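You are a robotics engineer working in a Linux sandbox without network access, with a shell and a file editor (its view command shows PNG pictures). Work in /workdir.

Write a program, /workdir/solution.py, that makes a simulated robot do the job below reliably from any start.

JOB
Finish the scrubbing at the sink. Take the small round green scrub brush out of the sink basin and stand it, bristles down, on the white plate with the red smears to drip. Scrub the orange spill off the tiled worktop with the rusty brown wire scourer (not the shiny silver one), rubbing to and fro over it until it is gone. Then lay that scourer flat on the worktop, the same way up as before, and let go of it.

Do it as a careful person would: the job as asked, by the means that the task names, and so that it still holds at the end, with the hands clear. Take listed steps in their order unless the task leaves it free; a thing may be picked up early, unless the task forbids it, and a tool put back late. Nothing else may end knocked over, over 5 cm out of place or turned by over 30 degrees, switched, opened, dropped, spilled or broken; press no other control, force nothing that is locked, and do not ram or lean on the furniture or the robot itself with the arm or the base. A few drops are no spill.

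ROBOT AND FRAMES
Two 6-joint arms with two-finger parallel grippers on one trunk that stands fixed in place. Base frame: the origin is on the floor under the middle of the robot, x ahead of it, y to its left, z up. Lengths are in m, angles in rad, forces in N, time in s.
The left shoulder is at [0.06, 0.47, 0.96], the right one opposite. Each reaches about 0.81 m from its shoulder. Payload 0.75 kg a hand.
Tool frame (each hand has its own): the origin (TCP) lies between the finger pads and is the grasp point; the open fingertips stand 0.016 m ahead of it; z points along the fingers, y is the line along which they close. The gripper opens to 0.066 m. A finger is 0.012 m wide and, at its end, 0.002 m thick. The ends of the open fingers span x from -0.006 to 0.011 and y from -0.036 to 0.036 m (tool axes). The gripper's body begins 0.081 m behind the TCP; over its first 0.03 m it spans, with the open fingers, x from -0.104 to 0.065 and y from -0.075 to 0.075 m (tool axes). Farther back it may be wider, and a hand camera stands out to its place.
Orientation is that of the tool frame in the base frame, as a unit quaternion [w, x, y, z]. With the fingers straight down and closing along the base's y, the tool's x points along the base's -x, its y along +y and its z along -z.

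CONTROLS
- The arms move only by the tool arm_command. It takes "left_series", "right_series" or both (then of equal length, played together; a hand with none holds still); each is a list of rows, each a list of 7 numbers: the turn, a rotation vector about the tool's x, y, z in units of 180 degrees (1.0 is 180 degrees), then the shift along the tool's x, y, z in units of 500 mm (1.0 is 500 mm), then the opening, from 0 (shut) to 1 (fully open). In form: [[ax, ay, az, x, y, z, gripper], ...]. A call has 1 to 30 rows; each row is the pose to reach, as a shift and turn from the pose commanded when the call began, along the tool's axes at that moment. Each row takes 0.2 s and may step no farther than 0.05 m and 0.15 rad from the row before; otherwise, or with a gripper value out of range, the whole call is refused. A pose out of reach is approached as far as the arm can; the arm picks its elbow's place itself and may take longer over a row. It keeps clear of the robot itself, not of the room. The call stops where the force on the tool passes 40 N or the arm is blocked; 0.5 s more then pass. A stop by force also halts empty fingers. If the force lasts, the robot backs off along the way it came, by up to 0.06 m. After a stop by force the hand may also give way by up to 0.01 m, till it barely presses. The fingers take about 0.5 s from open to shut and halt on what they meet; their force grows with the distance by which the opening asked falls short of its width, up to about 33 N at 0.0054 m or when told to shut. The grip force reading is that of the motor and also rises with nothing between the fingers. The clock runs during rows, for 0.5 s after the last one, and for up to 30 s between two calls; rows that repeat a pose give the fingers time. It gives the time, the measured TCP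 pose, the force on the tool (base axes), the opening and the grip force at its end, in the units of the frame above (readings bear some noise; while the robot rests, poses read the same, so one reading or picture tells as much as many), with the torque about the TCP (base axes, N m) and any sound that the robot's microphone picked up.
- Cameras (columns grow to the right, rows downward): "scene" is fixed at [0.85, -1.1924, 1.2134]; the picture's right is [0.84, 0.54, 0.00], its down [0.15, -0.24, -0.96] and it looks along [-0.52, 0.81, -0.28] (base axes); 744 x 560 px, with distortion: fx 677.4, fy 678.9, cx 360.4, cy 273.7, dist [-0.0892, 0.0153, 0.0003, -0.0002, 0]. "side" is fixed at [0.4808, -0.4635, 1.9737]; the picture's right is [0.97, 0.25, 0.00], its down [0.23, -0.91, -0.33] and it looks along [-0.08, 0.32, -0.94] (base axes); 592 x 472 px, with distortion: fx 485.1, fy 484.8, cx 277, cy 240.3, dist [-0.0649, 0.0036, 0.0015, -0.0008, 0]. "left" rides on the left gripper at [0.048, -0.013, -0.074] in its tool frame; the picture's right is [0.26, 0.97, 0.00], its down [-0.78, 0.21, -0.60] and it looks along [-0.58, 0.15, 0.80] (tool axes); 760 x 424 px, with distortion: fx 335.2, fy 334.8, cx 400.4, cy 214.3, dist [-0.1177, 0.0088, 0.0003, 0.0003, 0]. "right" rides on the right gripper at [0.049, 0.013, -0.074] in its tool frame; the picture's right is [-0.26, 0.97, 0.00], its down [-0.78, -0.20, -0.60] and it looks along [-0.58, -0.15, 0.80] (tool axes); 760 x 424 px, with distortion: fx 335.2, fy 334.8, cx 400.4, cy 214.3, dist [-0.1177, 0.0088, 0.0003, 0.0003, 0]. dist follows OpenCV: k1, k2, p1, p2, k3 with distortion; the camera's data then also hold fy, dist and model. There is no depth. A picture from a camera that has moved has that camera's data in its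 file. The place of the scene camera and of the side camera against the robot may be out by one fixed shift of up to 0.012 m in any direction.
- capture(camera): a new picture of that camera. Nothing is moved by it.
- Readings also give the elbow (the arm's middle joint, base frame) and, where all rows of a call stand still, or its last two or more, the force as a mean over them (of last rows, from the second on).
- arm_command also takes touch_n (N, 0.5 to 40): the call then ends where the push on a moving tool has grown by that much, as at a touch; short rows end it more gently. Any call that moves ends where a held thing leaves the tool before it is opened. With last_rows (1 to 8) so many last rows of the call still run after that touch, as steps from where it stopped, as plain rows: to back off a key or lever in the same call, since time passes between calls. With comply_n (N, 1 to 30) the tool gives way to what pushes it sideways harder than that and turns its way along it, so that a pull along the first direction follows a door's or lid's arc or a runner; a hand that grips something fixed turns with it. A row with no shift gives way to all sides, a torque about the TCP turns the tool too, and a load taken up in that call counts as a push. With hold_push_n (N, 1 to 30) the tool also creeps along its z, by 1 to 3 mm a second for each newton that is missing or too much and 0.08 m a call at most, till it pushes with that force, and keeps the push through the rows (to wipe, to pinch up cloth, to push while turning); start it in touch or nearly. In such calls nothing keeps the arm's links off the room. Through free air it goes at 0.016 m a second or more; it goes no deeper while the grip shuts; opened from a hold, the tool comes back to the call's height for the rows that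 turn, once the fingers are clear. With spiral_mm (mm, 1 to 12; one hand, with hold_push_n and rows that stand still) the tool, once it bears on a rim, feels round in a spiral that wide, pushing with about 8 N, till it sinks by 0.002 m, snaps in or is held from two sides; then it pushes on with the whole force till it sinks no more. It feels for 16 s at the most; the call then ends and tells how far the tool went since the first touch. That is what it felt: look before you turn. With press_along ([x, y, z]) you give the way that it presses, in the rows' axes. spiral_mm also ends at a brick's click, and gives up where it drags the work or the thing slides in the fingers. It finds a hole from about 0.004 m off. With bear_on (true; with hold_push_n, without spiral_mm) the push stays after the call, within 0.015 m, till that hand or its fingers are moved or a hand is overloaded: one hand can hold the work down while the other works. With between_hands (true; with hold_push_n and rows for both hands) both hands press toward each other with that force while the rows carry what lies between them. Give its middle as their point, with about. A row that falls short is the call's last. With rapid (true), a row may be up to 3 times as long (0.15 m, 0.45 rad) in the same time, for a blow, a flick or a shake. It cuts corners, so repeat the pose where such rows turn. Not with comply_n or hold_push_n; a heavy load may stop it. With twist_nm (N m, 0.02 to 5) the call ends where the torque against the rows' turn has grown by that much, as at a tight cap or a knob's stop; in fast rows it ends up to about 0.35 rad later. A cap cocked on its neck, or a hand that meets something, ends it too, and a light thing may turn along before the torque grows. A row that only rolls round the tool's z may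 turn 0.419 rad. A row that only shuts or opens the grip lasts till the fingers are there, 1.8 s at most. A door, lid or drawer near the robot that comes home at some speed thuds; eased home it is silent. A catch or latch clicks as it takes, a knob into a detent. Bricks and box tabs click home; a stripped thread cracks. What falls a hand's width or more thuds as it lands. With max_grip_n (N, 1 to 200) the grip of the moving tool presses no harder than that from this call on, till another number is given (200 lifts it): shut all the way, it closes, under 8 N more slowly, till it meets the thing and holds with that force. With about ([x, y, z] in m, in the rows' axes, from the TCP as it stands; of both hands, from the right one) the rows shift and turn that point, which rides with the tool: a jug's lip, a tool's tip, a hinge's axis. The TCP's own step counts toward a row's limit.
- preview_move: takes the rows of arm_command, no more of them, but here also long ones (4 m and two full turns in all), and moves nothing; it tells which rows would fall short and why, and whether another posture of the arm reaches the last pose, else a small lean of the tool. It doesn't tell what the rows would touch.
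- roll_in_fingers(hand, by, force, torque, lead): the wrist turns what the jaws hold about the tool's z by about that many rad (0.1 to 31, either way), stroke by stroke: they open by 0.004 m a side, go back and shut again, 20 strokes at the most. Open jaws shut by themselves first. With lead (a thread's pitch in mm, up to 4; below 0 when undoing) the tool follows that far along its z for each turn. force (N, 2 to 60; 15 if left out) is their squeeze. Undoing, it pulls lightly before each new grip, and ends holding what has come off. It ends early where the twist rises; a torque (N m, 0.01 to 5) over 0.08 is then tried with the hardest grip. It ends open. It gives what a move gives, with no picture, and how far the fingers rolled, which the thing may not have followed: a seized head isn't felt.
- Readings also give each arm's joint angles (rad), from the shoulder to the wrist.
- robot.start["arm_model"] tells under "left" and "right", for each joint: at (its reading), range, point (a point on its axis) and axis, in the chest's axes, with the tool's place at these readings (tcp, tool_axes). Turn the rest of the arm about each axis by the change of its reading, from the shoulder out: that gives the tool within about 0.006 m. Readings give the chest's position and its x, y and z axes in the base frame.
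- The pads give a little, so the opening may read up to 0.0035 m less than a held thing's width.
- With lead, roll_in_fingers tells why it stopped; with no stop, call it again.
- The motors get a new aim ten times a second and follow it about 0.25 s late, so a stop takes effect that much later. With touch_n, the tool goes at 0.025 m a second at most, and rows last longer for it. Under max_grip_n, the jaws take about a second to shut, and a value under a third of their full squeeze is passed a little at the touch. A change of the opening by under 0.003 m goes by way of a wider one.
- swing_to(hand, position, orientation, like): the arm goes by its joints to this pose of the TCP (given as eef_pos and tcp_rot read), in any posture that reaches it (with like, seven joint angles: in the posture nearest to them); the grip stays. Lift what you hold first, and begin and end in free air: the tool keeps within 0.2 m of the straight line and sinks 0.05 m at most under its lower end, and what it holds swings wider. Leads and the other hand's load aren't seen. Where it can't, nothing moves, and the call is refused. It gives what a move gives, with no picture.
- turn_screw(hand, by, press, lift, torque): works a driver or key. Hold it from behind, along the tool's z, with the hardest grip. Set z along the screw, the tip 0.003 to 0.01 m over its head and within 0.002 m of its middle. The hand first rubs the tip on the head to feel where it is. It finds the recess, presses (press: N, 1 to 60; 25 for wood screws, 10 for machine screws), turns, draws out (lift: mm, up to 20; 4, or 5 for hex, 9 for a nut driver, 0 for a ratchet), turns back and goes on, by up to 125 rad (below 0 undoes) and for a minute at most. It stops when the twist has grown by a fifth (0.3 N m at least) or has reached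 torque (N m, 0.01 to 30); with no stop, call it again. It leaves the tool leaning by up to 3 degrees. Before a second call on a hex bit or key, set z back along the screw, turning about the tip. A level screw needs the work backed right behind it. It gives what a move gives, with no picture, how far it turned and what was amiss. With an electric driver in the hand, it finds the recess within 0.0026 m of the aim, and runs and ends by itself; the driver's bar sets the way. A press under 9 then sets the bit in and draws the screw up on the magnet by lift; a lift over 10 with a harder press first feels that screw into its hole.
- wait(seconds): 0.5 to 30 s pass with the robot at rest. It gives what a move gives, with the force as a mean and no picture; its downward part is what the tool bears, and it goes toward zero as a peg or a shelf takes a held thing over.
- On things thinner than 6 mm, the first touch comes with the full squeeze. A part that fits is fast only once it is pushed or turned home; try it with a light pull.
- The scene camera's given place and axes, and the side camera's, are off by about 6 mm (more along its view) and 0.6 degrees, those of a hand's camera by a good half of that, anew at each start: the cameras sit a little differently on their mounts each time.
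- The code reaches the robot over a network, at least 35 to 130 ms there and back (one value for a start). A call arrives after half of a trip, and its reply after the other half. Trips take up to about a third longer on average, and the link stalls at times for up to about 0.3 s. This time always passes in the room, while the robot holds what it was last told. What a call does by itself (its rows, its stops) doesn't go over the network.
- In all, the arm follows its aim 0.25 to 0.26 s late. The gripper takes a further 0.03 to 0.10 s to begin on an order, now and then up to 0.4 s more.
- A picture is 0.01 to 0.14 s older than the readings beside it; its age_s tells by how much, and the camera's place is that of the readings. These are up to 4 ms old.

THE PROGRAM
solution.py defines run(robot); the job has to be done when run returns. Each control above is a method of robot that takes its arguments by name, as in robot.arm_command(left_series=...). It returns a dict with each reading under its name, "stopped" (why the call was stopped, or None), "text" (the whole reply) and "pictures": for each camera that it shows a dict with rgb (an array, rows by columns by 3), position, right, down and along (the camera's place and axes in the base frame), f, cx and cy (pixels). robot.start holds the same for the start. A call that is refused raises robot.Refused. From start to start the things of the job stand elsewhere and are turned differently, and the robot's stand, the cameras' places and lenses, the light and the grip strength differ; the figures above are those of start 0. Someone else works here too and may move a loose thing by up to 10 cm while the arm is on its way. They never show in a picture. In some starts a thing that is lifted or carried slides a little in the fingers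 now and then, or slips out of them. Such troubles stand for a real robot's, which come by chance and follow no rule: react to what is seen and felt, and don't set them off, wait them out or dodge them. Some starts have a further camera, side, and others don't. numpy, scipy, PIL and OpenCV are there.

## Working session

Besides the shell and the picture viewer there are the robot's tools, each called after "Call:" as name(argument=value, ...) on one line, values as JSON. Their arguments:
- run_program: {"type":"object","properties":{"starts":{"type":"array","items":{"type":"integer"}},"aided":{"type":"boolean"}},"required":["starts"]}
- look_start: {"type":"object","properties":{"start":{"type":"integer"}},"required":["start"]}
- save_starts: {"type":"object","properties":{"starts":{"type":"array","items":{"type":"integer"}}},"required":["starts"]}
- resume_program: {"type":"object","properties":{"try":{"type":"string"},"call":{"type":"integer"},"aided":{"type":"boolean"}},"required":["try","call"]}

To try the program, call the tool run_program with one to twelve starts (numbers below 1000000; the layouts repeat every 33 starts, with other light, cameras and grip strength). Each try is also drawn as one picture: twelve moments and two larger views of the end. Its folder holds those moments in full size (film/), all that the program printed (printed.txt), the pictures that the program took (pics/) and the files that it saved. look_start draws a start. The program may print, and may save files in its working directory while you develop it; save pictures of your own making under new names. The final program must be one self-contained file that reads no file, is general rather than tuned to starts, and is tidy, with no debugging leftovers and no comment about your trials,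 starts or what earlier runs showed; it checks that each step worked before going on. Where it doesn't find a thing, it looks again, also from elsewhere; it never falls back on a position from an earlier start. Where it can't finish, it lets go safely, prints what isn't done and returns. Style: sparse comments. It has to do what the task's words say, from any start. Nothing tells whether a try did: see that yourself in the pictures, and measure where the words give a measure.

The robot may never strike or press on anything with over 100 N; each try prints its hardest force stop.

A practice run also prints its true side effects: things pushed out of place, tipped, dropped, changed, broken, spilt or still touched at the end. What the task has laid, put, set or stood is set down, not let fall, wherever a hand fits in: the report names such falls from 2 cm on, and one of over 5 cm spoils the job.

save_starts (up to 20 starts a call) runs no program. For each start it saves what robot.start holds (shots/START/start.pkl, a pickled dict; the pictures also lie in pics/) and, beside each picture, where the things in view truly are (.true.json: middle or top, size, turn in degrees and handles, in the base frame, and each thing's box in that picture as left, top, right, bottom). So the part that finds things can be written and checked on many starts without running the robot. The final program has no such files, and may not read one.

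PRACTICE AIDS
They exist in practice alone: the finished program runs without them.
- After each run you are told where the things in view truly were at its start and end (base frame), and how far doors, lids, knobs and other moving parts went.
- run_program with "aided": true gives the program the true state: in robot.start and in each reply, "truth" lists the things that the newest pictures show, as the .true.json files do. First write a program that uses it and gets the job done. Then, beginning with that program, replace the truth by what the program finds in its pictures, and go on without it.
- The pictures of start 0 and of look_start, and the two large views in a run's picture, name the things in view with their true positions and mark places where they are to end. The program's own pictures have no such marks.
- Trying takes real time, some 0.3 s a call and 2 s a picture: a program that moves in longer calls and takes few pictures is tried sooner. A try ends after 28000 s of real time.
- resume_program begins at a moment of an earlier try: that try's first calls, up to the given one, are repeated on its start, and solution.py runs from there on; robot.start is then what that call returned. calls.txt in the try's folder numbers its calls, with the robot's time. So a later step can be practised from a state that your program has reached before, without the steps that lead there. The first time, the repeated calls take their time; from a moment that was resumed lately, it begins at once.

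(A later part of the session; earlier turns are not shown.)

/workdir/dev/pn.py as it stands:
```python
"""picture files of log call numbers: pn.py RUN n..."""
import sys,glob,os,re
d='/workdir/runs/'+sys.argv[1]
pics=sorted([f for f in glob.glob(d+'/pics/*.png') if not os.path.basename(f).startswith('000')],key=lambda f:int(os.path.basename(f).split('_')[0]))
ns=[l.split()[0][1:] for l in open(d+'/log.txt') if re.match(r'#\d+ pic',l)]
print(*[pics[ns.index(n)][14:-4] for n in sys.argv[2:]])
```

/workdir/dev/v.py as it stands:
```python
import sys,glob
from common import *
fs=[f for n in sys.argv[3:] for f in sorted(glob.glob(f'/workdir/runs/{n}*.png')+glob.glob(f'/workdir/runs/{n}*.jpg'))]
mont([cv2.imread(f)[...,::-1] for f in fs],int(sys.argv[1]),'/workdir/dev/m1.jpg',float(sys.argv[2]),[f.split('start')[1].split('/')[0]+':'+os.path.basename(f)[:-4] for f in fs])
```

```bash
cd /workdir; cat src/40_plan.py src/50_kitchen.py src/90_run.py
```

```text
class Sink:
    """The sink with its tap and the worktop round it."""

    def __init__(self, corner):
        self.corner = np.array(corner[:2])
        self.spout = SPOUT + at_height(corner, 0)
        self.ledge = at_height(self.corner + LEDGE, RIM_Z)

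    def inside(self, points):
        """How far inside the basin's walls."""
        taper = 0.015 * np.clip((RIM_Z - points[..., 2]) / (RIM_Z - BASIN_Z), 0, 1)
        return -box_distance(points, self.corner + BASIN_MIDDLE, BASIN_HALF, 0.06) - taper

    def margin(self, places):
        """How far places on the worktop lie from its front edge and from a strip along the sink."""
        x, y = np.moveaxis(places[..., :2] - self.corner, -1, 0)
        step = np.hypot(np.maximum(x - FRONT_STEP[0], 0), np.maximum(y - FRONT_STEP[1], 0))
        return np.minimum(np.minimum(x - FRONT_EDGE, y - 0.025), step)

    def inland(self, places):
        """The places, moved in from the worktop's edge where needed."""
        trials = places[:, None] + np.arange(0, 0.1, 0.002)[:, None]
        return trials[np.arange(len(places)), np.argmax(self.margin(trials) > EDGE_MARGIN - 0.006, axis=1)]

    def distance(self, points):
        inside, above = self.inside(points), points[..., 2] - RIM_Z
        walls = np.hypot(np.maximum(inside, 0), np.maximum(above, 0)) + np.minimum(np.maximum(inside, above), 0)
        arch = np.clip(points, self.spout, self.spout + [0.22, 0, 0.2])
        stem = np.clip(points, self.spout + [0.21, -0.12, -0.25], self.spout + [0.22, 0, 0])
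        tap = np.minimum(np.linalg.norm(points - arch, axis=-1), np.linalg.norm(points - stem, axis=-1)) - 0.03
        return np.minimum(np.minimum(walls, tap), points[..., 2] - BASIN_Z)


def rightings(brush, axes):
    """The tool's axes, turned so as to stand the brush up; one that is upside down is first laid on its side."""
    if brush.axis[2] < -0.7:
        return [turn(sign * 1.45 * axes[:, 1]) @ axes for sign in (1, -1)]
    if brush.upright:
        return [axes]
    hinge = unit(np.cross(brush.axis, UP))
    return [turn(hinge * (np.arccos(brush.axis[2]) - short)) @ axes for short in (0.1, 0.3, 0.5)]


def plan_brush_grip(arm, sink, brush, goal):
    """The best (cost, tool axes at the brush, tool axes at the goal) to take the brush there."""
    swivel, tilt, lean = (np.radians(values.ravel()) for values in np.meshgrid(
        np.arange(-135, 136, 5), np.arange(-45, 56, 5), np.arange(-15, 16, 5)))
    axes = attitude(arm.bearing(brush.middle) + swivel, tilt, lean)
    stations = [brush.middle - axes @ (BRUSH_SEAT + [0, 0, back]) for back in (0.0, 0.06)]
    gap = np.min([arm.clearance(station, axes, sink.distance) for station in stations], axis=0)
    reached = np.all([arm.reaches(station, axes) for station in stations], axis=0)
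    closing = axes[..., 1] @ (turn(UP * brush.yaw) if brush.upright else brush.axes)
    width = 2 * np.linalg.norm(unit(closing[:, :2]) * BRUSH_HALF, axis=1)
    cost = ((width - 2 * BRUSH_HALF[1]) / 0.001 + (np.hypot(lean, closing[:, 2]) / 0.18) ** 2 + (swivel / 1.6) ** 2
            + (np.maximum(0.035 - gap, 0) / 0.011) ** 2 + ((tilt - 0.3) / 0.55) ** 2)
    picks = np.flatnonzero(reached & (gap > -0.002) & (np.abs(closing[:, 2]) < (0.27 if brush.upright else 0.06)))
    grip, turns = goal + UP * BRUSH_GRIP_HEIGHT, turn(UP * np.radians(np.arange(0, 360, 5))[:, None])
    for pick in picks[np.argsort(cost[picks])]:
        for ends in (turns @ righted for righted in rightings(brush, axes[pick])):
            ends = ends[arm.reaches(grip, ends) & arm.reaches(grip + 0.03 * UP, ends)
                        & (arm.clearance(grip, ends, sink.distance) > (0.02 if goal[2] < WORKTOP_Z else 0.0))]
            if len(ends):
                return cost[pick], axes[pick], ends[np.argmin(np.abs(arm.swivel(grip, ends)))]
    return np.inf, None, None


def plan_meeting(holder, helper, sink, plate, near):
    """A place for the scourer that both hands reach from opposite sides, and the heading from helper to holder."""
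    places = grid(plate - [0.15, 0], 0.3, 0.01, SCOURER_Z).reshape(-1, 3)
    places = places[(sink.margin(places) > 0.05) & (apart(places, plate) > PLATE_RADIUS + 0.055), None]
    swivels = np.arange(-0.6, 0.61, 0.1)
    yaws = helper.bearing(places.T).T + swivels
    stop, aside, back = attitude(yaws, STOP_TILT), attitude(yaws, ASIDE_TILT), level(yaws)
    first, last = (places + along * back - stop @ TIP for along in (-STOP_GAP, 0.015))
    gripped = places + 0.045 * back
    reached = (holder.reaches(gripped + 0.04 * UP, attitude(yaws))
               & holder.reaches(places, attitude(yaws)) & holder.reaches(places - 0.06 * aside[..., 2], aside)
               & helper.reaches(first, stop) & helper.reaches(last, stop))
    stretch = np.linalg.norm(helper.posture(last, stop)[1] - helper.shoulder, axis=-1)
    margin = np.minimum(sink.margin(places), sink.margin(gripped))
    gap = np.minimum(apart(gripped, plate), apart(places - 0.04 * back, plate)) - PLATE_RADIUS
    cost = (apart(places, near) / 0.05 + ((swivels + 0.15 * holder.outward) / 0.5) ** 2
            + (np.maximum(0.08 - margin, 0) / 0.01) ** 2 + (np.maximum(stretch - 0.55, 0) / 0.02) ** 2
            + (np.maximum(0.075 - gap, 0) / 0.01) ** 2)
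    best = np.unravel_index(np.argmin(np.where(reached, cost, np.inf)), cost.shape)
    if not reached[best]:
        raise Failed('there is no place for the scourer that both hands reach')
    return places[best[0], 0], yaws[best]


def plan_push(arms, start, goal, standoff, keep_off, blind=False):
    """The arm, its yaw and the way back from the thing, to push it along with the open fingers."""
    course = np.arctan2(*(start - goal)[1::-1])
    options = []
    for arm, aside, flip in itertools.product(arms, np.arange(-0.7, 0.71, 0.1), (0, np.pi)):
        back, yaw = level(course + aside), course + aside + flip
        ends = [at_height(end, WORKTOP_Z + 0.04) + standoff * back for end in (start, goal)]
        attitudes = [arm.upright(end, yaw) for end in ends]
        if all(arm.reaches(end, axes) for end, axes in zip(ends, attitudes)):
            slope = max(np.hypot(*axes[:2, 2]) for axes in attitudes)
            crowding = sum(max(PLATE_RADIUS + 0.06 - apart(end, place), 0) for end in ends for place in keep_off)
            awkward = abs(arm.swivel(ends[0], attitudes[0])) / 10 if blind else flip
            options.append(((aside / 0.5) ** 2 + awkward + (slope / 0.15) ** 2 + crowding / 0.005, arm, yaw, back))
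    if not options:
        raise Failed('neither hand can get behind the thing')
    return min(options, key=lambda option: option[0])[1:]


def skirt(places, centre, radius):
    """The places, moved out of the circle where needed."""
    return centre + unit(places - centre) * np.maximum(apart(places, centre), radius)[..., None]


def plan_lanes(arm, spill, sink, plates, gap, lead):
    """The TCP's lanes, lead beyond the scourer's: level arcs round the shoulder, then along the plate and the edge."""
    def scourer(places):
        return places - lead * unit(places - arm.shoulder[:2])

    def allowed(places):
        gaps = np.min([apart(scourer(places), plate) for plate in plates], axis=0) - PLATE_RADIUS
        return (sink.margin(places) > EDGE_MARGIN) & (gaps > gap)

    radii, bearing = apart(spill.cells, arm.shoulder) + lead, arm.bearing(spill.middle)
    half = max(np.ptp(radii) / 2, 0.018)
    radii = (radii.min() + radii.max()) / 2 + np.linspace(-half, half, int(half / 0.011) + 2)
    spokes = heading(bearing + np.linspace(0.4, -0.4, 200) * np.sign(bearing - arm.bearing(plates[0])))
    places, cells = spill.points[..., :2], KDTree(spill.cells)
    borders = cv2.findContours(allowed(places).astype(np.uint8), cv2.RETR_LIST, cv2.CHAIN_APPROX_NONE)[0]
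    lines = [arm.shoulder[:2] + radius * spokes for radius in radii]
    for line in lines + [places[border[:, 0, 1], border[:, 0, 0]] for border in borders]:
        line = line[allowed(line) & (cells.query(scourer(line))[0] < 0.028)]
        for lane in np.split(line, 1 + np.flatnonzero(apart(line[1:], line[:-1]) > 0.01)):
            if len(lane) > 8:
                yield lane[np.linspace(0, len(lane) - 1, len(lane) // 12 + 2).astype(int)]


def plan_aside(arm, view, points, sink, plate):
    """A safe place on the worktop where the arm hides the fewest of the points from the other hand's view."""
    def cost(place):
        cover = arm.cover(view, place, attitude(arm.bearing(place)))
        return view.sample(morph(cover, cv2.MORPH_DILATE, 6), points[None]).mean() + 0.1 * apart(place, arm.position)

    places = grid(plate - [0.25, 0], 0.15, 0.015, SCOURER_Z).reshape(-1, 3)
    return min(places[(sink.margin(places) > 0.038) & (apart(places, plate) > PLATE_RADIUS + 0.045)
                      & (apart(places, view.pivot) > 0.16) & arm.reaches(places, attitude(arm.bearing(places.T)))],
               key=cost, default=arm.position)
class Kitchen:
    """The two arms, and where they have found the sink, the plate and the spill."""

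    def __init__(self, robot):
        self.robot = robot
        self.left, self.right = Arm(robot, 'left'), Arm(robot, 'right')
        self.left.other, self.right.other = self.right, self.left
        self.worker = self.helper = None
        self.sink = self.plate = self.spill = self.lookout = None
        # What to add to places seen from the helper's lookout to get them as the worker sees them.
        self.mismatch = np.zeros(3)

    def room(self, points):
        if self.sink is None:
            return np.minimum(points[..., 2] - RIM_Z, np.maximum(0.58 - points[..., 0], 1.12 - points[..., 2]))
        return self.sink.distance(points)

    def fixed_views(self):
        for camera in ('side', 'scene'):
            if camera in self.robot.start['pictures']:
                yield View(self.robot.capture(camera=camera)['pictures'][camera])

    def nearer(self, place):
        return min((self.left, self.right), key=lambda arm: apart(arm.shoulder, place))

    def park(self, arm):
        if arm.wedged:
            raise Failed('the open fingers would carry the scourer off')
        place = at_height(arm.shoulder + [0.25, 0, 0], 1.08)
        if np.linalg.norm(arm.position - place) > 0.03:
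            arm.travel(place, attitude(0), self.room, ROAM_Z)

    def make_way(self, arm):
        other = arm.other
        if other.outward * (other.shoulder[1] - other.position[1]) > 0.05:
            self.park(other)

    def look_at(self, arm, point, distance, lowest=ROAM_Z):
        pose = arm.viewpoint(point, distance, self.room, lowest, 0.47)
        self.make_way(arm)
        arm.travel(*pose, self.room, lowest)
        return arm.look()

    def seek_white(self, arm, edge, guesses, distance, name):
        for guess in guesses:
            for _ in range(3):
                view = self.look_at(arm, at_height(guess, RIM_Z), distance)
                place, share = edge.locate(view, guess)
                if share > 0.45 and apart(place, guess) < 0.05:
                    return place, view
                if share < 0.2:
                    break
                guess = place
        raise Failed(f'the {name} was not found')

    def find_plate(self):
        guesses = self.plate + np.array([[0, 0], [-0.08, 0.05], [0, -0.08]])
        self.plate, view = self.seek_white(self.worker, plate_edge(self.sink), guesses, 0.24, 'plate')
        return view

    def look_out(self, rise=0.0):
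        """The helper's picture from its lookout, and whether it told where the plate is now."""
        position, axes = self.lookout
        self.helper.travel(position - rise * axes[:, 2], axes, self.room, ROAM_Z)
        view = self.helper.look()
        view.position, view.pivot = view.position + self.mismatch, view.pivot + self.mismatch
        view.hidden |= self.worker.cover(view, self.worker.position, self.worker.axes)
        plate, share = plate_edge(self.sink).locate(view, self.plate)
        if found := share > 0.25:
            self.plate = plate
        return view, found

    def overlook(self):
        for rise in (0.0, 0.04):
            view, found = self.look_out(rise)
            if found:
                return view
        raise Failed('the plate is not in sight')

    def survey(self):
        self.park(self.left)
        ahead = np.array([[0.42, -0.1], [0.42, -0.3], [0.42, 0.1]])
        hints = (sink_edge().locate(view, ahead[0])[0] for view in self.fixed_views())
        corner, view = self.seek_white(self.right, sink_edge(), itertools.chain(hints, ahead), 0.3, 'sink')
        self.sink = Sink(corner)
        self.plate, _ = plate_edge(self.sink).locate(view, corner + [0.15, 0.2])
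        self.worker = self.nearer(self.plate - [0, 0.02])
        self.helper = self.worker.other
        self.find_spill(Spill(view, self.plate).middle)

    def find_spill(self, guess):
        def room(points):
            return np.minimum(self.room(points), np.minimum(apart(points, guess), apart(points, plate)) - 0.12)

        for distance, beside in zip((0.38, 0.42, 0.46, 0.46), ([-0.15, 0], [0, 0.15], [0.15, 0], [0, 0])):
            self.find_plate()
            self.park(self.worker)
            plate = self.plate
            between = at_height(0.65 * guess + 0.35 * plate, WORKTOP_Z)
            self.lookout = self.helper.viewpoint(between, distance, room, 1.09, 0.7)
            self.overlook()
            if apart(plate, self.plate) < 0.05:
                self.mismatch[:2] += plate - self.plate
                self.spill = Spill(self.overlook(), self.plate)
                if self.spill.found and self.spill.whole:
                    return
                guess = self.spill.middle if self.spill.found else plate + beside
        raise Failed('the spill was not found')

def run(robot):
    kitchen = Kitchen(robot)
    undone = 'standing the brush on the plate, scrubbing the spill away'
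    try:
        kitchen.survey()
        BrushJob(kitchen).do([])
        undone = 'scrubbing the spill away and laying the scourer flat'
        ScrubJob(kitchen).do()
        undone = 'leaving the brush standing on the plate'
        BrushJob(kitchen).do([at_height(kitchen.plate, WELL_Z + BRUSH_GRIP_HEIGHT)])
    except Failed as trouble:
        print(f'Not done: {undone} ({trouble}).')
    for arm in sorted((kitchen.left, kitchen.right), key=lambda arm: -arm.position[2]):
        try:
            kitchen.park(arm)
        except Failed as trouble:
            print(f'Not done: drawing the {arm.side} hand back ({trouble}).')
```

```bash
cd /workdir; cat src/60_brushjob.py
```

```text
class BrushJob:
    """From the basin to the plate, by way of the sink's corner where one grip can't do it."""

    def __init__(self, kitchen):
        self.kitchen = kitchen

    def floor_under(self, point):
        return BASIN_Z if self.kitchen.sink.inside(point) > 0 else WELL_Z

    def glimpses(self, view):
        """Where the green things in a picture would lie in the basin or near the plate."""
        kitchen = self.kitchen
        for blob in green_blobs(view):
            deep, high = (view.on_plane(np.argwhere(blob).mean(0)[::-1], z + 0.04)[0] for z in (BASIN_Z, WORKTOP_Z))
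            if kitchen.sink.inside(deep) > -0.03:
                yield deep
            elif kitchen.sink.inside(high) < 0 and apart(high, kitchen.plate) < 0.45:
                yield high

    def hints(self):
        kitchen = self.kitchen
        for view in kitchen.fixed_views():
            yield from self.glimpses(view)
        for quarter in ([-1, 1], [1, 1], [-1, -1], [1, -1]):
            yield at_height(kitchen.sink.corner + BASIN_MIDDLE + 0.5 * BASIN_HALF * quarter, BASIN_Z + 0.04)
        for offset in ([0, 0], [-0.17, -0.1], [-0.17, 0.15]):
            yield at_height(kitchen.plate + offset, WORKTOP_Z + 0.04)

    def seek(self, expected):
        kitchen, hints, tried = self.kitchen, self.hints(), []
        while (point := expected.pop() if expected else next(hints, None)) is not None:
            tried.append(point)
            try:
                view = (kitchen.look_at(kitchen.right, point, 0.36, CARRY_Z) if point[2] < WORKTOP_Z
                        else kitchen.look_at(kitchen.worker, point, 0.24))
            except Failed:
                continue
            brush = find_brush(view, (BASIN_Z, WELL_Z))
            fresh = [place for place in self.glimpses(view) if np.linalg.norm(place - tried, axis=1).min() > 0.06]
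            if brush is not None and (brush.share > 0.9 or not fresh):
                return brush
            expected += fresh
        raise Failed('the brush was not found')

    def choose(self, brush):
        """The arm to take it with, if one can, and where to."""
        kitchen, sink = self.kitchen, self.kitchen.sink
        options = [(0, kitchen.worker, at_height(kitchen.plate, WELL_Z))]
        if brush.upright:
            options += [(3 if brush.floor == BASIN_Z else 50, kitchen.right, sink.ledge)]
        elif brush.floor == BASIN_Z:
            options += [(-3, kitchen.right, at_height(sink.corner + BASIN_MIDDLE + offset, BASIN_Z))
                        for offset in ([0.03, 0.1], [0.03, -0.1], [0.08, 0])]
        else:
            options += [(50, arm, at_height(brush.middle, WORKTOP_Z)) for arm in (kitchen.worker, kitchen.helper)]
        costs = [penalty + plan_brush_grip(arm, sink, brush, goal)[0] for penalty, arm, goal in options]
        return options[np.argmin(costs)][1:] if min(costs) < np.inf else (None, None)

    def draw_near(self, brush):
        """Drag a brush that stands too far off for a grip, with the fingertips on its top."""
        kitchen, arm = self.kitchen, self.kitchen.right
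        inward = -level(arm.bearing(brush.middle))
        frames = attitude(arm.bearing(brush.middle), np.arange(1.2, 0.6, -0.01))
        offsets = (BRUSH_HEIGHT - BRUSH_GRIP_HEIGHT) * UP - frames @ TIP_CORNERS.mean(0)
        places = brush.middle + offsets + 0.008 * inward
        usable = arm.reaches(places, frames) & (arm.clearance(places, frames, kitchen.sink.distance) > 0)
        if not (brush.upright and usable.any()):
            raise Failed('the brush is out of reach')
        offset, axes = offsets[usable][0], frames[usable][0]
        kitchen.make_way(arm)
        arm.travel(brush.middle + offset + 0.025 * (UP + inward), axes, kitchen.room, CARRY_Z)
        seen = find_brush(arm.look(), [brush.floor])
        if seen is not None and apart(seen.middle, brush.middle) < 0.02:
            arm.jaws(DRAGGING)
            arm.settle(seen.middle + offset + 0.015 * UP, axes, 0.004)
            arm.touch_down(seen.middle[2] + offset[2])
            arm.shift(0.05 * inward + 0.008 * UP, step=0.006)
            arm.shift(0.04 * UP, then=OPEN)

    def pick(self, arm, brush, goal):
        """Returns the tool axes in which to set it down."""
        kitchen = self.kitchen
        kitchen.make_way(arm)
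        for _ in range(3):
            _, axes, end = plan_brush_grip(arm, kitchen.sink, brush, goal)
            if axes is None:
                raise Failed('the brush is out of reach')
            planned = brush
            arm.travel(brush.middle - axes @ (BRUSH_SEAT + [-0.014, 0, 0.091]), axes, kitchen.room, CARRY_Z)
            for back in (0.061, 0.042, 0.0):
                brush = find_brush(arm.look(), [planned.floor])
                if brush is None:
                    raise Failed('the brush is no longer where it was')
                leeway = 0.03 if arm.reaches(brush.middle, axes) else 0.008
                if apart(brush.middle, planned.middle) > leeway or brush.axis @ planned.axis < 0.96:
                    break
                arm.settle(brush.middle - axes @ (BRUSH_SEAT + [0, 0, back]), axes)
            else:
                arm.jaws(SHUT)
                self.check_hold(arm)
                return end
        raise Failed('the brush keeps moving')

    def check_hold(self, arm):
        if arm.has_lost_hold:
            raise Failed('the brush is not in the fingers')

    def carry(self, arm, goal, axes):
        grip = goal + UP * BRUSH_GRIP_HEIGHT - axes @ BRUSH_SEAT
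        height = CARRY_Z if max(goal[2], arm.position[2]) > BASIN_Z + 0.1 else BASIN_Z + 0.08
        arm.travel(at_height(grip, height), axes, self.kitchen.room, height)
        self.check_hold(arm)
        arm.settle(grip + 0.028 * UP, axes, 0.004)
        self.check_hold(arm)

    def centre_over_plate(self, arm, axes):
        kitchen = self.kitchen
        for _ in range(3):
            kitchen.overlook()
            if apart(arm.position + arm.axes @ BRUSH_SEAT, kitchen.plate) < 0.015:
                return
            self.carry(arm, at_height(kitchen.plate, WELL_Z), axes)

    def put(self, arm):
        """Stand it, if it is held, on what is under it, and draw the open fingers back."""
        if arm.opening == SHUT and arm.width > 0.03:
            arm.touch_down(self.floor_under(arm.position) + BRUSH_GRIP_HEIGHT - arm.axes[2] @ BRUSH_SEAT)
        arm.jaws(OPEN)
        arm.shift(-arm.aim_axes[:, 2] * 0.07, step=0.012)

    def is_done(self, brush):
        kitchen = self.kitchen
        if not brush.upright or apart(brush.middle, kitchen.plate) > 0.05:
            return False
        brush = find_brush(kitchen.find_plate(), [WELL_Z])
        return brush is not None and brush.upright and apart(brush.middle, kitchen.plate) < 0.035

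    def do(self, expected):
        for _ in range(11):
            brush = self.seek(expected)
            if self.is_done(brush):
                return
            arm, goal = self.choose(brush)
            if arm is None:
                self.draw_near(brush)
                expected = [brush.middle]
                continue
            try:
                axes = self.pick(arm, brush, goal)
                self.carry(arm, goal, axes)
                if goal[2] == WELL_Z:
                    self.centre_over_plate(arm, axes)
            except Failed as trouble:
                print(f'Trying again: {trouble}.')
            last = arm.position if arm.opening == SHUT else brush.middle
            self.put(arm)
            expected = [at_height(last, self.floor_under(last) + BRUSH_GRIP_HEIGHT)]
        raise Failed('the brush would not stand on the plate')
```

```bash
cd /workdir; cat src/70_scrubjob.py
```

```text
class ScrubJob:
    """The scourer is wider than the open jaws, so they slide on and off it sideways while the other hand stops it."""

    def __init__(self, kitchen):
        self.kitchen = kitchen
        self.arm, self.helper = kitchen.worker, kitchen.helper
        self.lag, self.lead = 0.004, 0.0
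        self.meeting = self.mismatch = None
        self.plate_goal = kitchen.spill.first_plate
        # The height at which each TCP reads when its fingertips touch the worktop.
        self.levels = {self.arm: WORKTOP_Z + FINGERTIP, self.helper: WORKTOP_Z + FINGERTIP}

    def spot(self, place, reach):
        kitchen = self.kitchen
        view = kitchen.look_at(kitchen.nearer(place), at_height(place, SCOURER_Z), 0.32)
        view.hidden |= view.behind([at_height(kitchen.plate, WELL_Z)], [0.8 * PLATE_RADIUS])
        return find_scourer(view, place, reach, least=0.62)

    def seek(self, expected):
        around = [[-0.01, 0.35], [0.1, 0.35], [-0.04, 0.15], [-0.01, 0.5], [-0.06, 0.3], [0.06, 0.2], [0.25, 0.4]]
        for place in [*expected, *(self.kitchen.sink.corner + around)]:
            scourer = self.spot(place, 0.22)
            if scourer is not None and apart(scourer, place) > 0.12:
                scourer = self.spot(scourer, 0.06)
            if scourer is not None:
                return scourer
        raise Failed('the rusty scourer was not found')

    def watch(self, arm, guess, reach):
        view = arm.look()
        view.position -= UP * (self.levels[arm] - FINGERTIP - WORKTOP_Z)
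        scourer = find_scourer(view, guess, reach)
        if scourer is None:
            raise Failed('the scourer is no longer where it was')
        return scourer

    def land(self, arm, spot, axes):
        arm.settle(at_height(spot, WORKTOP_Z + 0.06), axes, 0.005)
        arm.shift(at_height(spot, self.levels[arm] + 0.01) - arm.position, step=0.015)
        if self.kitchen.sink.margin(spot) > 0.02:
            if not arm.touch_down(WORKTOP_Z + FINGERTIP):
                raise Failed('the fingers did not get down to the worktop')
            self.levels[arm] = arm.position[2]

    def course(self, start, end, plate_gap):
        """Places along the worktop that keep off the plate and the edge."""
        line = np.linspace(start[:2], end[:2], int(apart(start, end) / 0.027) + 2)
        return self.kitchen.sink.inland(skirt(line, self.kitchen.plate, PLATE_RADIUS + plate_gap))

    def skim(self, arm, places, yaws, height, **options):
        """Along the worktop, with the fingertips that far above it."""
        spots = [at_height(place, self.levels[arm] - self.lag + height) for place in places]
        yaws = np.broadcast_to(yaws, len(spots))
        return arm.through([(spot, arm.upright(spot, yaw)) for spot, yaw in zip(spots, yaws)], **options)

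    def back_off(self, arm, way):
        arm.through([(arm.aim + way + rise * UP, arm.aim_axes) for rise in (0.003, 0.07)], 0.015)

    def push_plate(self, goal):
        kitchen = self.kitchen
        arm, yaw, back = plan_push([self.arm], kitchen.plate, goal, PLATE_RADIUS, [], blind=True)
        behind = (PLATE_RADIUS + 0.002) * back - attitude(yaw) @ TIP
        spot = at_height(kitchen.plate + behind[:2], WORKTOP_Z + 0.07) + 0.025 * back
        arm.travel(spot, arm.upright(spot, yaw), kitchen.room, ROAM_Z)
        self.land(arm, spot, arm.upright(spot, yaw))
        self.skim(arm, np.array([kitchen.plate, goal]) + behind[:2], yaw, 0.004, step=0.006)
        self.back_off(arm, 0.025 * back)

    def review(self, scourer):
        """Look at the spill with the worker out of the way."""
        kitchen = self.kitchen
        kitchen.park(self.arm)
        view = kitchen.overlook()
        if scourer is not None:
            view.hidden |= view.behind([scourer], [SCOURER_RADIUS + 0.015])
        kitchen.spill.review(view, kitchen.plate)

    def bare_spill(self, scourer):
        """Where the spill runs under the plate, ease that off it, no farther than needed from its first place."""
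        kitchen, spill = self.kitchen, self.kitchen.spill
        places = spill.first_plate + np.arange(0, 0.14, 0.002)[:, None] * unit(spill.first_plate - spill.middle)
        for _ in range(10):
            if spill.gap(kitchen.plate) > PLATE_GAP / 2:
                return
            self.plate_goal = next((place for place in places if spill.gap(place) > PLATE_GAP), places[-1])
            self.push_plate(self.plate_goal)
            self.review(scourer)
        raise Failed('the plate could not be moved off the spill')

    def peek(self, arm, guess, yaw, reach):
        above = at_height(guess + 0.01 * level(yaw), WORKTOP_Z + 0.08)
        arm.travel(above, arm.upright(above, yaw), self.kitchen.room, CARRY_Z)
        return self.watch(arm, guess, reach)

    def herd(self, arm, scourer, place, yaw, back):
        """Push the scourer to the place with narrowed fingers, so that opening them frees it."""
        self.kitchen.make_way(arm)
        seen = self.peek(arm, scourer, yaw, 0.04)
        if apart(seen, scourer) > 0.03:
            raise Failed('the scourer has been moved')
        spot = seen + 0.045 * back
        self.land(arm, spot, arm.upright(spot, yaw))
        self.skim(arm, [spot], yaw, GRIP_LEVEL)
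        arm.jaws(HERDING)
        goal = place if apart(scourer, place) > 0.025 else seen - 0.005 * back
        self.skim(arm, self.course(seen, goal, 0.055) + HERDING_LEAD * back[:2], yaw, GRIP_LEVEL, step=0.015)
        arm.jaws(OPEN)

    def fetch(self, scourer):
        """Bring it, before the worker's open fingers, to where both hands reach it. Returns the place and the yaw."""
        kitchen, arm = self.kitchen, self.arm
        for _ in range(4):
            place, yaw = plan_meeting(arm, self.helper, kitchen.sink, kitchen.plate, scourer)
            in_line = unit(scourer - place) @ level(yaw) > 0.85
            within_reach = arm.reaches(scourer + 0.04 * level(yaw) + 0.04 * UP, attitude(yaw))
            if apart(scourer, place) < 0.025 or (in_line and within_reach):
                self.herd(arm, scourer, place, yaw, level(yaw))
                return place, yaw
            pusher, yaw, back = plan_push((arm, self.helper), scourer, place, HERDING_LEAD, [kitchen.plate])
            self.herd(pusher, scourer, place, yaw, back)
            self.back_off(pusher, 0.01 * back)
            scourer = self.peek(pusher, place, yaw, 0.06)
        raise Failed('the scourer would not be pushed within reach')

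    def ahead(self, yaw):
        """How far the scourer's middle lies before the worker's pads."""
        pads = self.arm.position + self.arm.axes @ PAD
        offset = (pads - self.watch(self.arm, pads, 0.06)) @ turn(UP * yaw)
        if abs(offset[1]) > 0.015:
            raise Failed('the scourer has got away sideways')
        return offset[0]

    def lower_tips(self, place, height):
        """Bring the helper's fingertips down on the place from above."""
        helper, axes = self.helper, self.helper.aim_axes
        position = at_height(place, WORKTOP_Z + height) - axes @ TIP
        helper.move(position + 0.025 * UP, then=PINNING)
        helper.settle(position + 0.02 * UP, axes, 0.005)
        for _ in range(3):
            if helper.position[2] > position[2] + 0.002:
                helper.shift((position - helper.position) * UP, step=0.01)

    def set_stop(self, yaw):
        """Hold the helper's fingertips just beyond the scourer, aimed by its own camera."""
        helper, axes, back = self.helper, attitude(yaw, STOP_TILT), level(yaw)
        guess = at_height(self.arm.position + self.arm.axes @ PAD - self.ahead(yaw) * back, SCOURER_Z)
        helper.travel(guess - (STOP_GAP + 0.03) * back + 0.035 * UP - axes @ TIP, axes, self.kitchen.room, ROAM_Z)
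        scourer = sight_scourer(helper.look(), guess)
        if scourer is None:
            raise Failed('the helping hand does not see the scourer')
        self.mismatch = scourer - guess
        self.lower_tips(scourer - STOP_GAP * back, 0.016)

    def hover(self):
        """Bring the worker's fingertips to the height at which they grip."""
        for _ in range(6):
            rise = self.levels[self.arm] + GRIP_LEVEL - self.arm.position[2]
            if abs(rise) < 0.0018:
                return
            self.arm.shift(0.8 * rise * UP)

    def feed(self, yaw):
        """Push the scourer in between the worker's open fingers. Returns how far ahead its middle is then."""
        helper, start, height = self.helper, self.helper.aim, self.helper.position[2]
        for _ in range(14):
            ahead = self.ahead(yaw)
            if ahead < -0.002 or apart(helper.aim, start) > 0.11:
                break
            step = np.clip(0.8 * ahead + 0.004, 0.003, 0.02)
            helper.shift(step * level(yaw) + np.clip(height - helper.position[2], -0.004, 0.004) * UP, step=0.005)
        if not -0.019 < ahead < 0.008:
            raise Failed('the scourer did not come between the fingers')
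        return ahead

    def grip(self, scourer):
        """The jaws stop at a set width: shut farther, they would squeeze it out."""
        arm, helper = self.arm, self.helper
        place, yaw = self.fetch(scourer)
        arm.move(arm.aim, attitude(yaw, GRIP_TILT))
        self.hover()
        self.set_stop(yaw)
        self.meeting = place + 0.01 * level(yaw), yaw
        try:
            ahead = self.feed(yaw)
            self.mismatch = helper.position + helper.axes @ TIP + (DENTED_RADIUS + ahead) * level(yaw) - arm.position
            arm.jaws(HOLDING)
        finally:
            helper.shift(-0.025 * level(yaw), step=0.01)
            helper.shift(0.04 * UP - 0.03 * level(yaw), step=0.015, then=OPEN)
        arm.move(arm.aim, attitude(yaw))
        self.check_hold()
        self.lead = 0.007 + ahead

    def check_hold(self):
        if self.arm.has_lost_hold:
            raise Failed('the scourer is not in the fingers')

    def is_between_fingers(self):
        arm = self.arm
        return find_scourer(arm.look(), arm.position, 0.025, arm.position[2]) is not None

    def take_to(self, place, yaw):
        arm = self.arm
        first_yaw = arm.bearing(arm.aim) + arm.swivel(arm.aim, arm.aim_axes)
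        course = self.course(arm.aim, place, 0.025)
        self.skim(arm, course[1:], np.linspace(first_yaw, yaw, len(course))[1:], 0.004)

    def rub(self, gap):
        kitchen, arm, spill = self.kitchen, self.arm, self.kitchen.spill
        plates = [kitchen.plate, self.plate_goal]
        for lane in plan_lanes(arm, spill, kitchen.sink, plates, gap, self.lead):
            yaw = arm.bearing(lane[0])
            if apart(arm.aim, arm.shoulder) > apart(lane[0], arm.shoulder) - 0.005:
                self.take_to(lane[0] - 0.01 * heading(yaw), yaw)
            strokes = np.concatenate([lane[1:], lane[::-1]] * 2)
            for height in (0.0015, 0.003):
                self.take_to(lane[0], yaw)
                self.check_hold()
                cut_short = self.skim(arm, strokes, arm.bearing(strokes.T), height)
                self.check_hold()
                if not cut_short:
                    self.lag += np.clip(arm.position[2] - self.levels[arm] - 0.003, -0.001, 0.004)
                    break

    def inspect(self, view):
        """How much of the spill the helper still sees, with the worker now on this side of it and now on that."""
        kitchen, spill = self.kitchen, self.kitchen.spill
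        unseen = spill.dirty
        for _ in range(2):
            if unseen.any():
                aside = plan_aside(self.arm, view, spill.points[unseen], kitchen.sink, kitchen.plate)
                self.take_to(aside, self.arm.bearing(aside))
                self.check_hold()
                unseen = unseen & ~spill.review(kitchen.look_out()[0], kitchen.plate)
        return (spill.dirty & ~unseen).sum()

    def scrub(self):
        """Rub what is left, each time nearer the plate, unless this grip does little."""
        spill, (view, _) = self.kitchen.spill, self.kitchen.look_out()
        for gap in (0.034, 0.029, 0.024, 0.024):
            if (before := spill.dirty.sum()) == 0:
                return
            self.rub(gap)
            if not 0 < self.inspect(view) < max(0.7 * before, 0.1 * spill.ever_dirty.sum()):
                return

    def lay(self):
        """Where it was gripped, the helper holds it down while the opened fingers draw off it."""
        arm, helper = self.arm, self.helper
        place, yaw = self.meeting
        self.take_to(place, yaw)
        arm.wedged = True
        arm.jaws(OPEN)
        aside, axes, low = attitude(yaw, ASIDE_TILT), attitude(yaw, STOP_TILT), arm.aim
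        for height in (0.026, 0.022, 0.018):
            arm.move(low, aside)
            top = at_height(arm.position + self.mismatch + 0.007 * level(yaw), WORKTOP_Z + 0.07)
            helper.travel(top - 0.05 * level(yaw) - axes @ TIP, axes, self.kitchen.room, ROAM_Z)
            helper.jaws(PINNING)
            self.lower_tips(top, height)
            arm.shift(-0.08 * aside[:, 2], step=0.012)
            arm.shift(-0.03 * aside[:, 2])
            helper.shift(0.05 * UP - 0.02 * level(yaw), step=0.012)
            helper.shift(0.03 * UP - 0.06 * level(yaw), then=OPEN)
            arm.wedged = self.is_between_fingers()
            if not arm.wedged:
                return
        arm.move(low)
        raise Failed('the scourer sticks in the fingers')

    def let_go(self):
        """Returns where the fingers left the worktop."""
        arm = self.arm
        if arm.squeeze > LEAST_SQUEEZE or self.is_between_fingers():
            self.lay()
            return self.meeting[0]
        arm.jaws(OPEN)
        arm.shift(0.06 * UP, step=0.015)
        return arm.position

    def do(self):
        self.review(None)
        self.bare_spill(None)
        scourer = self.seek([])
        for _ in range(7):
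            self.meeting = None
            try:
                self.grip(scourer)
                self.scrub()
            except Failed as trouble:
                print(f'Trying again: {trouble}.')
            scourer = self.seek([scourer if self.meeting is None else self.let_go()])
            self.review(scourer)
            if self.kitchen.spill.gone:
                return
            self.bare_spill(scourer)
        raise Failed('some of the spill is left')
```

```bash
cd /workdir; cat dev/dbg.py; cat dev/ed.py; cat dev/lo.sh dev/lg.sh dev/build.sh; ls runs | tail -15
```

```text
import time as _time, traceback as _tb
_LOG = []
def _log(*a):
    _LOG.append(' '.join(str(x) for x in a))
    with open('log.txt', 'a') as f: f.write(_LOG[-1] + '\n')
def _fmt(x):
    if isinstance(x, np.ndarray):
        if x.shape == (3, 3):
            y, l, t = np.degrees(Rotation.from_matrix(x @ FINGERS_DOWN).as_euler('ZXY')); return f'<y{y:.0f} t{-t:.0f} l{l:.0f}>'
        return str(np.round(x, 4).tolist()) if x.size < 8 else f'arr{x.shape}'
    if isinstance(x, (float, np.floating)): return f'{x:.4g}'
    if isinstance(x, (tuple, list)): return '(' + ', '.join(_fmt(i) for i in x[:5]) + ')'
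    if isinstance(x, Arm): return x.side
    if type(x).__name__ in ('Brush', 'Scourer'): return type(x).__name__ + '{' + ' '.join(k + '=' + _fmt(v) for k, v in vars(x).items() if k not in ('foot',)) + '}'
    if x is None or isinstance(x, (int, str, bool, np.bool_)): return str(x)
    return type(x).__name__
def _trace(owner, name, enter=False):
    f = owner[name] if isinstance(owner, dict) else getattr(owner, name)
    def g(*a, **k):
        if enter: _log('>>', name, *[_fmt(x) for x in a[1:]])
        try: r = f(*a, **k)
        except Failed as e:
            _log('!!', name, e); raise
        if r is not None or not enter: _log('   ==', name, _fmt(r))
        return r
    if isinstance(owner, dict): owner[name] = g
    else: setattr(owner, name, g)
class _Proxy:
    def __init__(s, r):
        s.r = r; s.start = dict(r.start); s.Refused = r.Refused; s.n = 0
        if s.start['time'] > 0:
            s.start.setdefault('arm_model', {'left': {'point': [[0.06, 0.47, -0.048], [0.06, 0.47, 0.0]]}, 'right': {'point': [[0.06, -0.47, -0.0481], [0.06, -0.47, 0.0]]}})
            s.start['pictures'] = {c: r.capture(camera=c)['pictures'][c] for c in ('left', 'right', 'scene')}
    def __getattr__(s, name):
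        def call(**k):
            s.n += 1
            if s.n > 900: raise RuntimeError('too many calls')
            try: r = getattr(s.r, name)(**k)
            except s.Refused as e:
                _log('!! refused', name, e); raise
            if name == 'swing_to': _log(f'#{s.n} swing', k['position'], r[k['hand'] + '_eef_pos'], r['stopped'])
            if 'out of reach' in r.get('text', ''): _log('   --', [l[50:200] for l in r['text'].split('\n') if 'out of reach' in l])
            if name == 'capture':
                _log(f'#{s.n} pic', k['camera'], *[(t['name'][:10], t['centre'], t.get('yaw'), t.get('tilt')) for t in r.get('truth') or [] if 'palm' in t['name'] or 'rusty' in t['name']])
            return r
        return call
_play = Arm.play
def _lplay(a, poses, then=None):
    o = {} if then is None else {'then': then}
    why = _play(a, poses, then); r = a.reading; h = a.side
    _log(f'#{a.robot.n} {h[0]} n{len(poses)} t{r["time"]}', r[h + '_eef_pos'], _fmt(a.axes), 'lag', ((a.position - poses[-1][0]) * 1000).round(1).tolist(), 'F', r[h + '_force'], 'w', r[h + '_grip_width'], r[h + '_finger_force'], o or '', (why or '')[:200])
    return why
Arm.play = _lplay
_rv = Spill.review
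def _review(s, *a):
    r = _rv(s, *a); _log('   == residue', s.dirty.sum(), 'hidden', (s.dirty & ~r).sum(), _fmt(s.cells.mean(0) - s.middle) if s.dirty.any() else ''); return r
Spill.review = _review
for _n in ('find_brush', 'plan_brush_grip', 'find_scourer', 'plan_meeting', 'plan_push', 'sight_scourer', 'plan_aside'):
    if _n in globals(): _trace(globals(), _n)
_trace(WhiteEdge, 'locate')
_si = Spill.__init__
def _sp(s, *a):
    _si(s, *a); _log('   == spill', _fmt(s.middle), 'contrast %.2f' % s.contrast, len(s.cells), s.whole)
Spill.__init__ = _sp
for _c in [c for c in list(globals().values()) if isinstance(c, type) and c.__name__ in ('Job', 'Kitchen', 'BrushJob', 'ScrubJob')]:
    for _n, _f in list(vars(_c).items()):
        if callable(_f) and not _n.startswith('_') and _n not in ('room', 'other', 'fixed_views', 'nearer', 'distance', 'hints', 'check_hold', 'make_way', 'watch', 'skim', 'take_to', 'back_off', 'hover', 'look_out', 'course', 'peek', 'rise', 'floor_under', 'glimpses'): _trace(_c, _n, True)
_run = run
def run(robot):
    t0 = _time.time()
    try: _run(_Proxy(robot))
    except Exception:
        _log(_tb.format_exc()); print(_tb.format_exc()[-500:] if "Failed" not in _tb.format_exc()[-150:] else "")
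    print('real %.0f s;' % (_time.time() - t0), 'failures:', sorted({l.split(' ', 2)[2] for l in _LOG if l.startswith('!!')}))
import re
def sub(f,a,b):
    f='/workdir/'+f; s=open(f).read(); assert a in s,(f,a); open(f,'w').write(s.replace(a,b,1))
def func(f,name,new):
    """Replace a def (top level or method) by new text."""
    f='/workdir/'+f; s=open(f).read()
    m=re.search(r'^( *)def '+name+r'\(.*?(?=\n+(?:^\1(?:def |@)|^(?:def |class )|\Z))',s,re.S|re.M); assert m,(f,name)
    rest=s[m.end():]
    open(f,'w').write(s[:m.start()]+new.strip('\n')+(rest if new else rest.lstrip('\n')))
#!/bin/bash
# outline of a log
for r in "$@"; do echo "== $r"; grep -h "== residue\|== spill\|== plan_aside\|^!! [a-z_]* \|^>> \(pick\|put\|push_plate\|grip\|rub\|lay\|set_stop\)\b\|force on\|blocked\|left the tool" /workdir/runs/$r/log.txt | sed 's/^>> \(rub\|push_plate\) /\1/; s/^>> \([a-z_]*\).*/\1/; s/ *== //; s/plan_aside/A/; s/, 0.9205//; s/residue /R/; s/ hidden /h/; s/\(\.[0-9][0-9][0-9]\)[0-9]/\1/g; s/\b0\././g; s/, / /g; s/^!! [a-z_]*/!!/; s/^\(#[0-9]* .\).*\(force on\|blocked\|left the tool\).*/\1 STOP(\2)/' | uniq | tr '\n' ';' | sed 's/;/; /g'; echo; done
#!/bin/bash
# lg.sh RUN from-regex to-regex [nth]
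awk -v A="$2" -v B="$3" -v N=${4:-1} 'f && $0~B{exit} $0~A{k++; if(k==N)f=1} f' /workdir/runs/$1/log.txt | grep -v "locate\|== inspect\|>> inspect\|>> ahead\|== look_at\|== advance" | sed "s/('palm scrub[^)]*) //; s/ t[0-9.]* \[/ [/; s/<y\([-0-9]*\) t\([-0-9]*\) l[-0-9]*>/y\1 t\2/; s/F \[[^,]*, [^,]*, \([^]]*\)\]/Fz \1/; s/\b0\././g; s/, / /g; s/ None None//; s/('worn rusty' /S/; s/ *== find_scourer /f/; s/ *== ahead /A/; s/ w .066[0-9]* [.0-9]*//; s/ w .0659 [.0-9]*//; s/ .9205//" | cut -c1-120 | awk '/^#[0-9]* pic/{sub(/^#[0-9]* pic /,""); printf " | %s", $0; next} /^[fA][-.0-9\[N]/{printf " %s", $0; next} {printf "\n%s", $0}' | sed 's/  */ /g'; echo
#!/bin/bash
# usage: build.sh [extra files appended]
cd /workdir
python3 - "$@" <<'P'
import glob,sys
core='\n\n\n'.join(open(f).read().strip('\n') for f in sorted(glob.glob('src/*.py')))+'\n'
open('dev/core.py','w').write(core)
open('solution.py','w').write(core+''.join('\n\n'+open(f).read() for f in sys.argv[1:]))
P
python3 -m py_compile solution.py
071_start133
071_start134
071_start136
072_start141
072_start142
072_start143
072_start144
072_start145
072_start147
072_start148
072_start149
072_start150
072_start158
072_start159
072_start169
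```

```bash
cd /workdir; dev/lo.sh 072_start148 | head -70; grep -n "#5[0-9] \|#6[0-5] " runs/072_start148/log.txt | cut -c1-220
```

```text
== 072_start148
spill [.4 .155] contrast .38 2767 False; spill [.388 .151] contrast .37 3061 True; pick; put; pick; #54 l STOP(left the tool); !! the left hand lost what it held; put; pick; !! the brush is no longer where it was; put; pick; !! the brush is no longer where it was; put; pick; !! the brush is no longer where it was; put; pick; !! the brush is no longer where it was; put; pick; !! the brush is no longer where it was; put; pick; !! the brush is no longer where it was; put; pick; !! the brush is no longer where it was; put; pick; !! the brush is no longer where it was; put; pick; !! the brush is no longer where it was; put; !! the brush would not stand on the plate; 
114:#50 l n3 t69.5 [0.419, -0.0192, 0.9422] <y-118 t35 l1> lag [3.0, 1.3, 4.3] F [0.8, -0.7, 6.2] w 0.066 0.1  
115:#51 l n1 t70.3 [0.4174, -0.02, 0.9293] <y-118 t35 l-0> lag [2.8, 1.6, 0.7] F [-14.3, 15.7, -0.4] w 0.066 0.1  
116:#52 l n1 t71.1 [0.417, -0.0205, 0.9333] <y-118 t35 l-0> lag [2.3, 1.5, 1.1] F [-18.3, 18.5, -3.6] w 0.066 0.1  
117:#53 l n1 t72.6 [0.4171, -0.0208, 0.9339] <y-118 t35 l-0> lag [2.4, 1.2, 1.7] F [-20.6, 18.5, -0.2] w 0.0534 31.2 {'then': 0.0} 
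120:#54 l n17 t75.8 [0.4889, 0.0749, 0.9859] <y-72 t35 l-0> lag [-62.5, -81.3, 0.9] F [-14.3, 9.7, -3.9] w 0.0 22.4  stopped in row 13 (left hand): the held thing left the tool; the commanded pose is now the measured one
123:#55 l n1 t77.8 [0.4891, 0.0742, 0.9869] <y-72 t35 l-0> lag [0.2, -0.7, 1.0] F [9.0, -5.2, 3.9] w 0.0658 0.0 {'then': 1.0} 
124:#56 l n6 t79.6 [0.4777, 0.1096, 1.0419] <y-72 t35 l-1> lag [1.0, -3.5, -1.4] F [16.3, -12.0, 2.5] w 0.0658 0.0  
127:#57 l n7 t81.8 [0.4272, 0.1109, 1.0718] <y-43 t6 l-1> lag [0.2, -0.4, 2.2] F [-15.5, 16.6, -10.8] w 0.0658 0.1  
128:#58 pic left ('palm scrub', [0.394, 0.082, 0.93], 25.0, 116) ('worn rusty', [0.342, 0.336, 0.92], -40.0, 0)
141:#59 l n13 t86.9 [0.3143, 0.4681, 1.0823] <y-1 t1 l-1> lag [4.1, -2.1, 2.3] F [11.4, -1.3, 4.6] w 0.0658 0.2  
143:#60 r n20 t91.7 [0.4169, 0.0175, 0.9788] <y114 t44 l-4> lag [0.6, -3.3, -6.2] F [-16.9, -14.5, -3.6] w 0.066 0.1  
144:#61 pic right ('palm scrub', [0.394, 0.082, 0.93], 25.0, 116) ('worn rusty', [0.342, 0.336, 0.92], -40.0, 0)
148:#62 r n1 t92.9 [0.4175, 0.0188, 0.979] <y114 t44 l-5> lag [1.2, -2.0, -6.0] F [-17.2, -16.3, -3.8] w 0.066 0.0 {'then': 1.0} 
149:#63 r n6 t94.7 [0.434, -0.0257, 1.0215] <y114 t44 l-4> lag [1.5, 0.4, -12.8] F [-0.7, 0.0, -7.3] w 0.066 0.0  
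153:#64 r n20 t99.5 [0.3095, -0.4688, 1.0821] <y1 t1 l0> lag [-0.7, 1.0, 2.1] F [3.9, 0.8, -3.3] w 0.066 0.0  
154:#65 l n13 t102.8 [0.3527, 0.1089, 1.0834] <y-49 t-5 l-0> lag [-0.6, 1.5, 2.5] F [-13.0, 16.9, -10.9] w 0.0658 0.1  
```

```bash
cd /workdir; sed -n 120,150p runs/072_start148/log.txt | cut -c1-330; cd dev; python3 v.py 2 0.8 $(python3 pn.py 072_start148 58 61)
```

```text
#54 l n17 t75.8 [0.4889, 0.0749, 0.9859] <y-72 t35 l-0> lag [-62.5, -81.3, 0.9] F [-14.3, 9.7, -3.9] w 0.0 22.4  stopped in row 13 (left hand): the held thing left the tool; the commanded pose is now the measured one
!! carry the left hand lost what it held
>> put left
#55 l n1 t77.8 [0.4891, 0.0742, 0.9869] <y-72 t35 l-0> lag [0.2, -0.7, 1.0] F [9.0, -5.2, 3.9] w 0.0658 0.0 {'then': 1.0} 
#56 l n6 t79.6 [0.4777, 0.1096, 1.0419] <y-72 t35 l-1> lag [1.0, -3.5, -1.4] F [16.3, -12.0, 2.5] w 0.0658 0.0  
>> seek ([0.4889, 0.0749, 0.936])
>> look_at left [0.4889, 0.0749, 0.936] 0.24
#57 l n7 t81.8 [0.4272, 0.1109, 1.0718] <y-43 t6 l-1> lag [0.2, -0.4, 2.2] F [-15.5, 16.6, -10.8] w 0.0658 0.1  
#58 pic left ('palm scrub', [0.394, 0.082, 0.93], 25.0, 116) ('worn rusty', [0.342, 0.336, 0.92], -40.0, 0)
   == look_at View
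   == find_brush Brush{middle=[0.3924, 0.0853, 0.9336] yaw=0.4913 axes=<y-152 t-0 l62> axis=[0.4182, -0.7811, -0.4636] upright=False floor=0.908 misfit=0.278 share=1}
   == seek Brush{middle=[0.3924, 0.0853, 0.9336] yaw=0.4913 axes=<y-152 t-0 l62> axis=[0.4182, -0.7811, -0.4636] upright=False floor=0.908 misfit=0.278 share=1}
>> is_done Brush{middle=[0.3924, 0.0853, 0.9336] yaw=0.4913 axes=<y-152 t-0 l62> axis=[0.4182, -0.7811, -0.4636] upright=False floor=0.908 misfit=0.278 share=1}
   == is_done False
>> choose Brush{middle=[0.3924, 0.0853, 0.9336] yaw=0.4913 axes=<y-152 t-0 l62> axis=[0.4182, -0.7811, -0.4636] upright=False floor=0.908 misfit=0.278 share=1}
   == plan_brush_grip (inf, None, None)
   == plan_brush_grip (inf, None, None)
   == plan_brush_grip (10.45, <y114 t45 l-5>, <y-172 t-44 l-4>)
   == choose (right, [0.3924, 0.0853, 0.903])
>> pick right Brush{middle=[0.3924, 0.0853, 0.9336] yaw=0.4913 axes=<y-152 t-0 l62> axis=[0.4182, -0.7811, -0.4636] upright=False floor=0.908 misfit=0.278 share=1} [0.3924, 0.0853, 0.903]
>> park left
#59 l n13 t86.9 [0.3143, 0.4681, 1.0823] <y-1 t1 l-1> lag [4.1, -2.1, 2.3] F [11.4, -1.3, 4.6] w 0.0658 0.2  
   == plan_brush_grip (10.45, <y114 t45 l-5>, <y-172 t-44 l-4>)
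#60 r n20 t91.7 [0.4169, 0.0175, 0.9788] <y114 t44 l-4> lag [0.6, -3.3, -6.2] F [-16.9, -14.5, -3.6] w 0.066 0.1  
#61 pic right ('palm scrub', [0.394, 0.082, 0.93], 25.0, 116) ('worn rusty', [0.342, 0.336, 0.92], -40.0, 0)
   == find_brush None
!! pick the brush is no longer where it was
>> put right
#62 r n1 t92.9 [0.4175, 0.0188, 0.979] <y114 t44 l-5> lag [1.2, -2.0, -6.0] F [-17.2, -16.3, -3.8] w 0.066 0.0 {'then': 1.0} 
#63 r n6 t94.7 [0.434, -0.0257, 1.0215] <y114 t44 l-4> lag [1.5, 0.4, -12.8] F [-0.7, 0.0, -7.3] w 0.066 0.0  
>> seek ([0.3924, 0.0853, 0.936])
```

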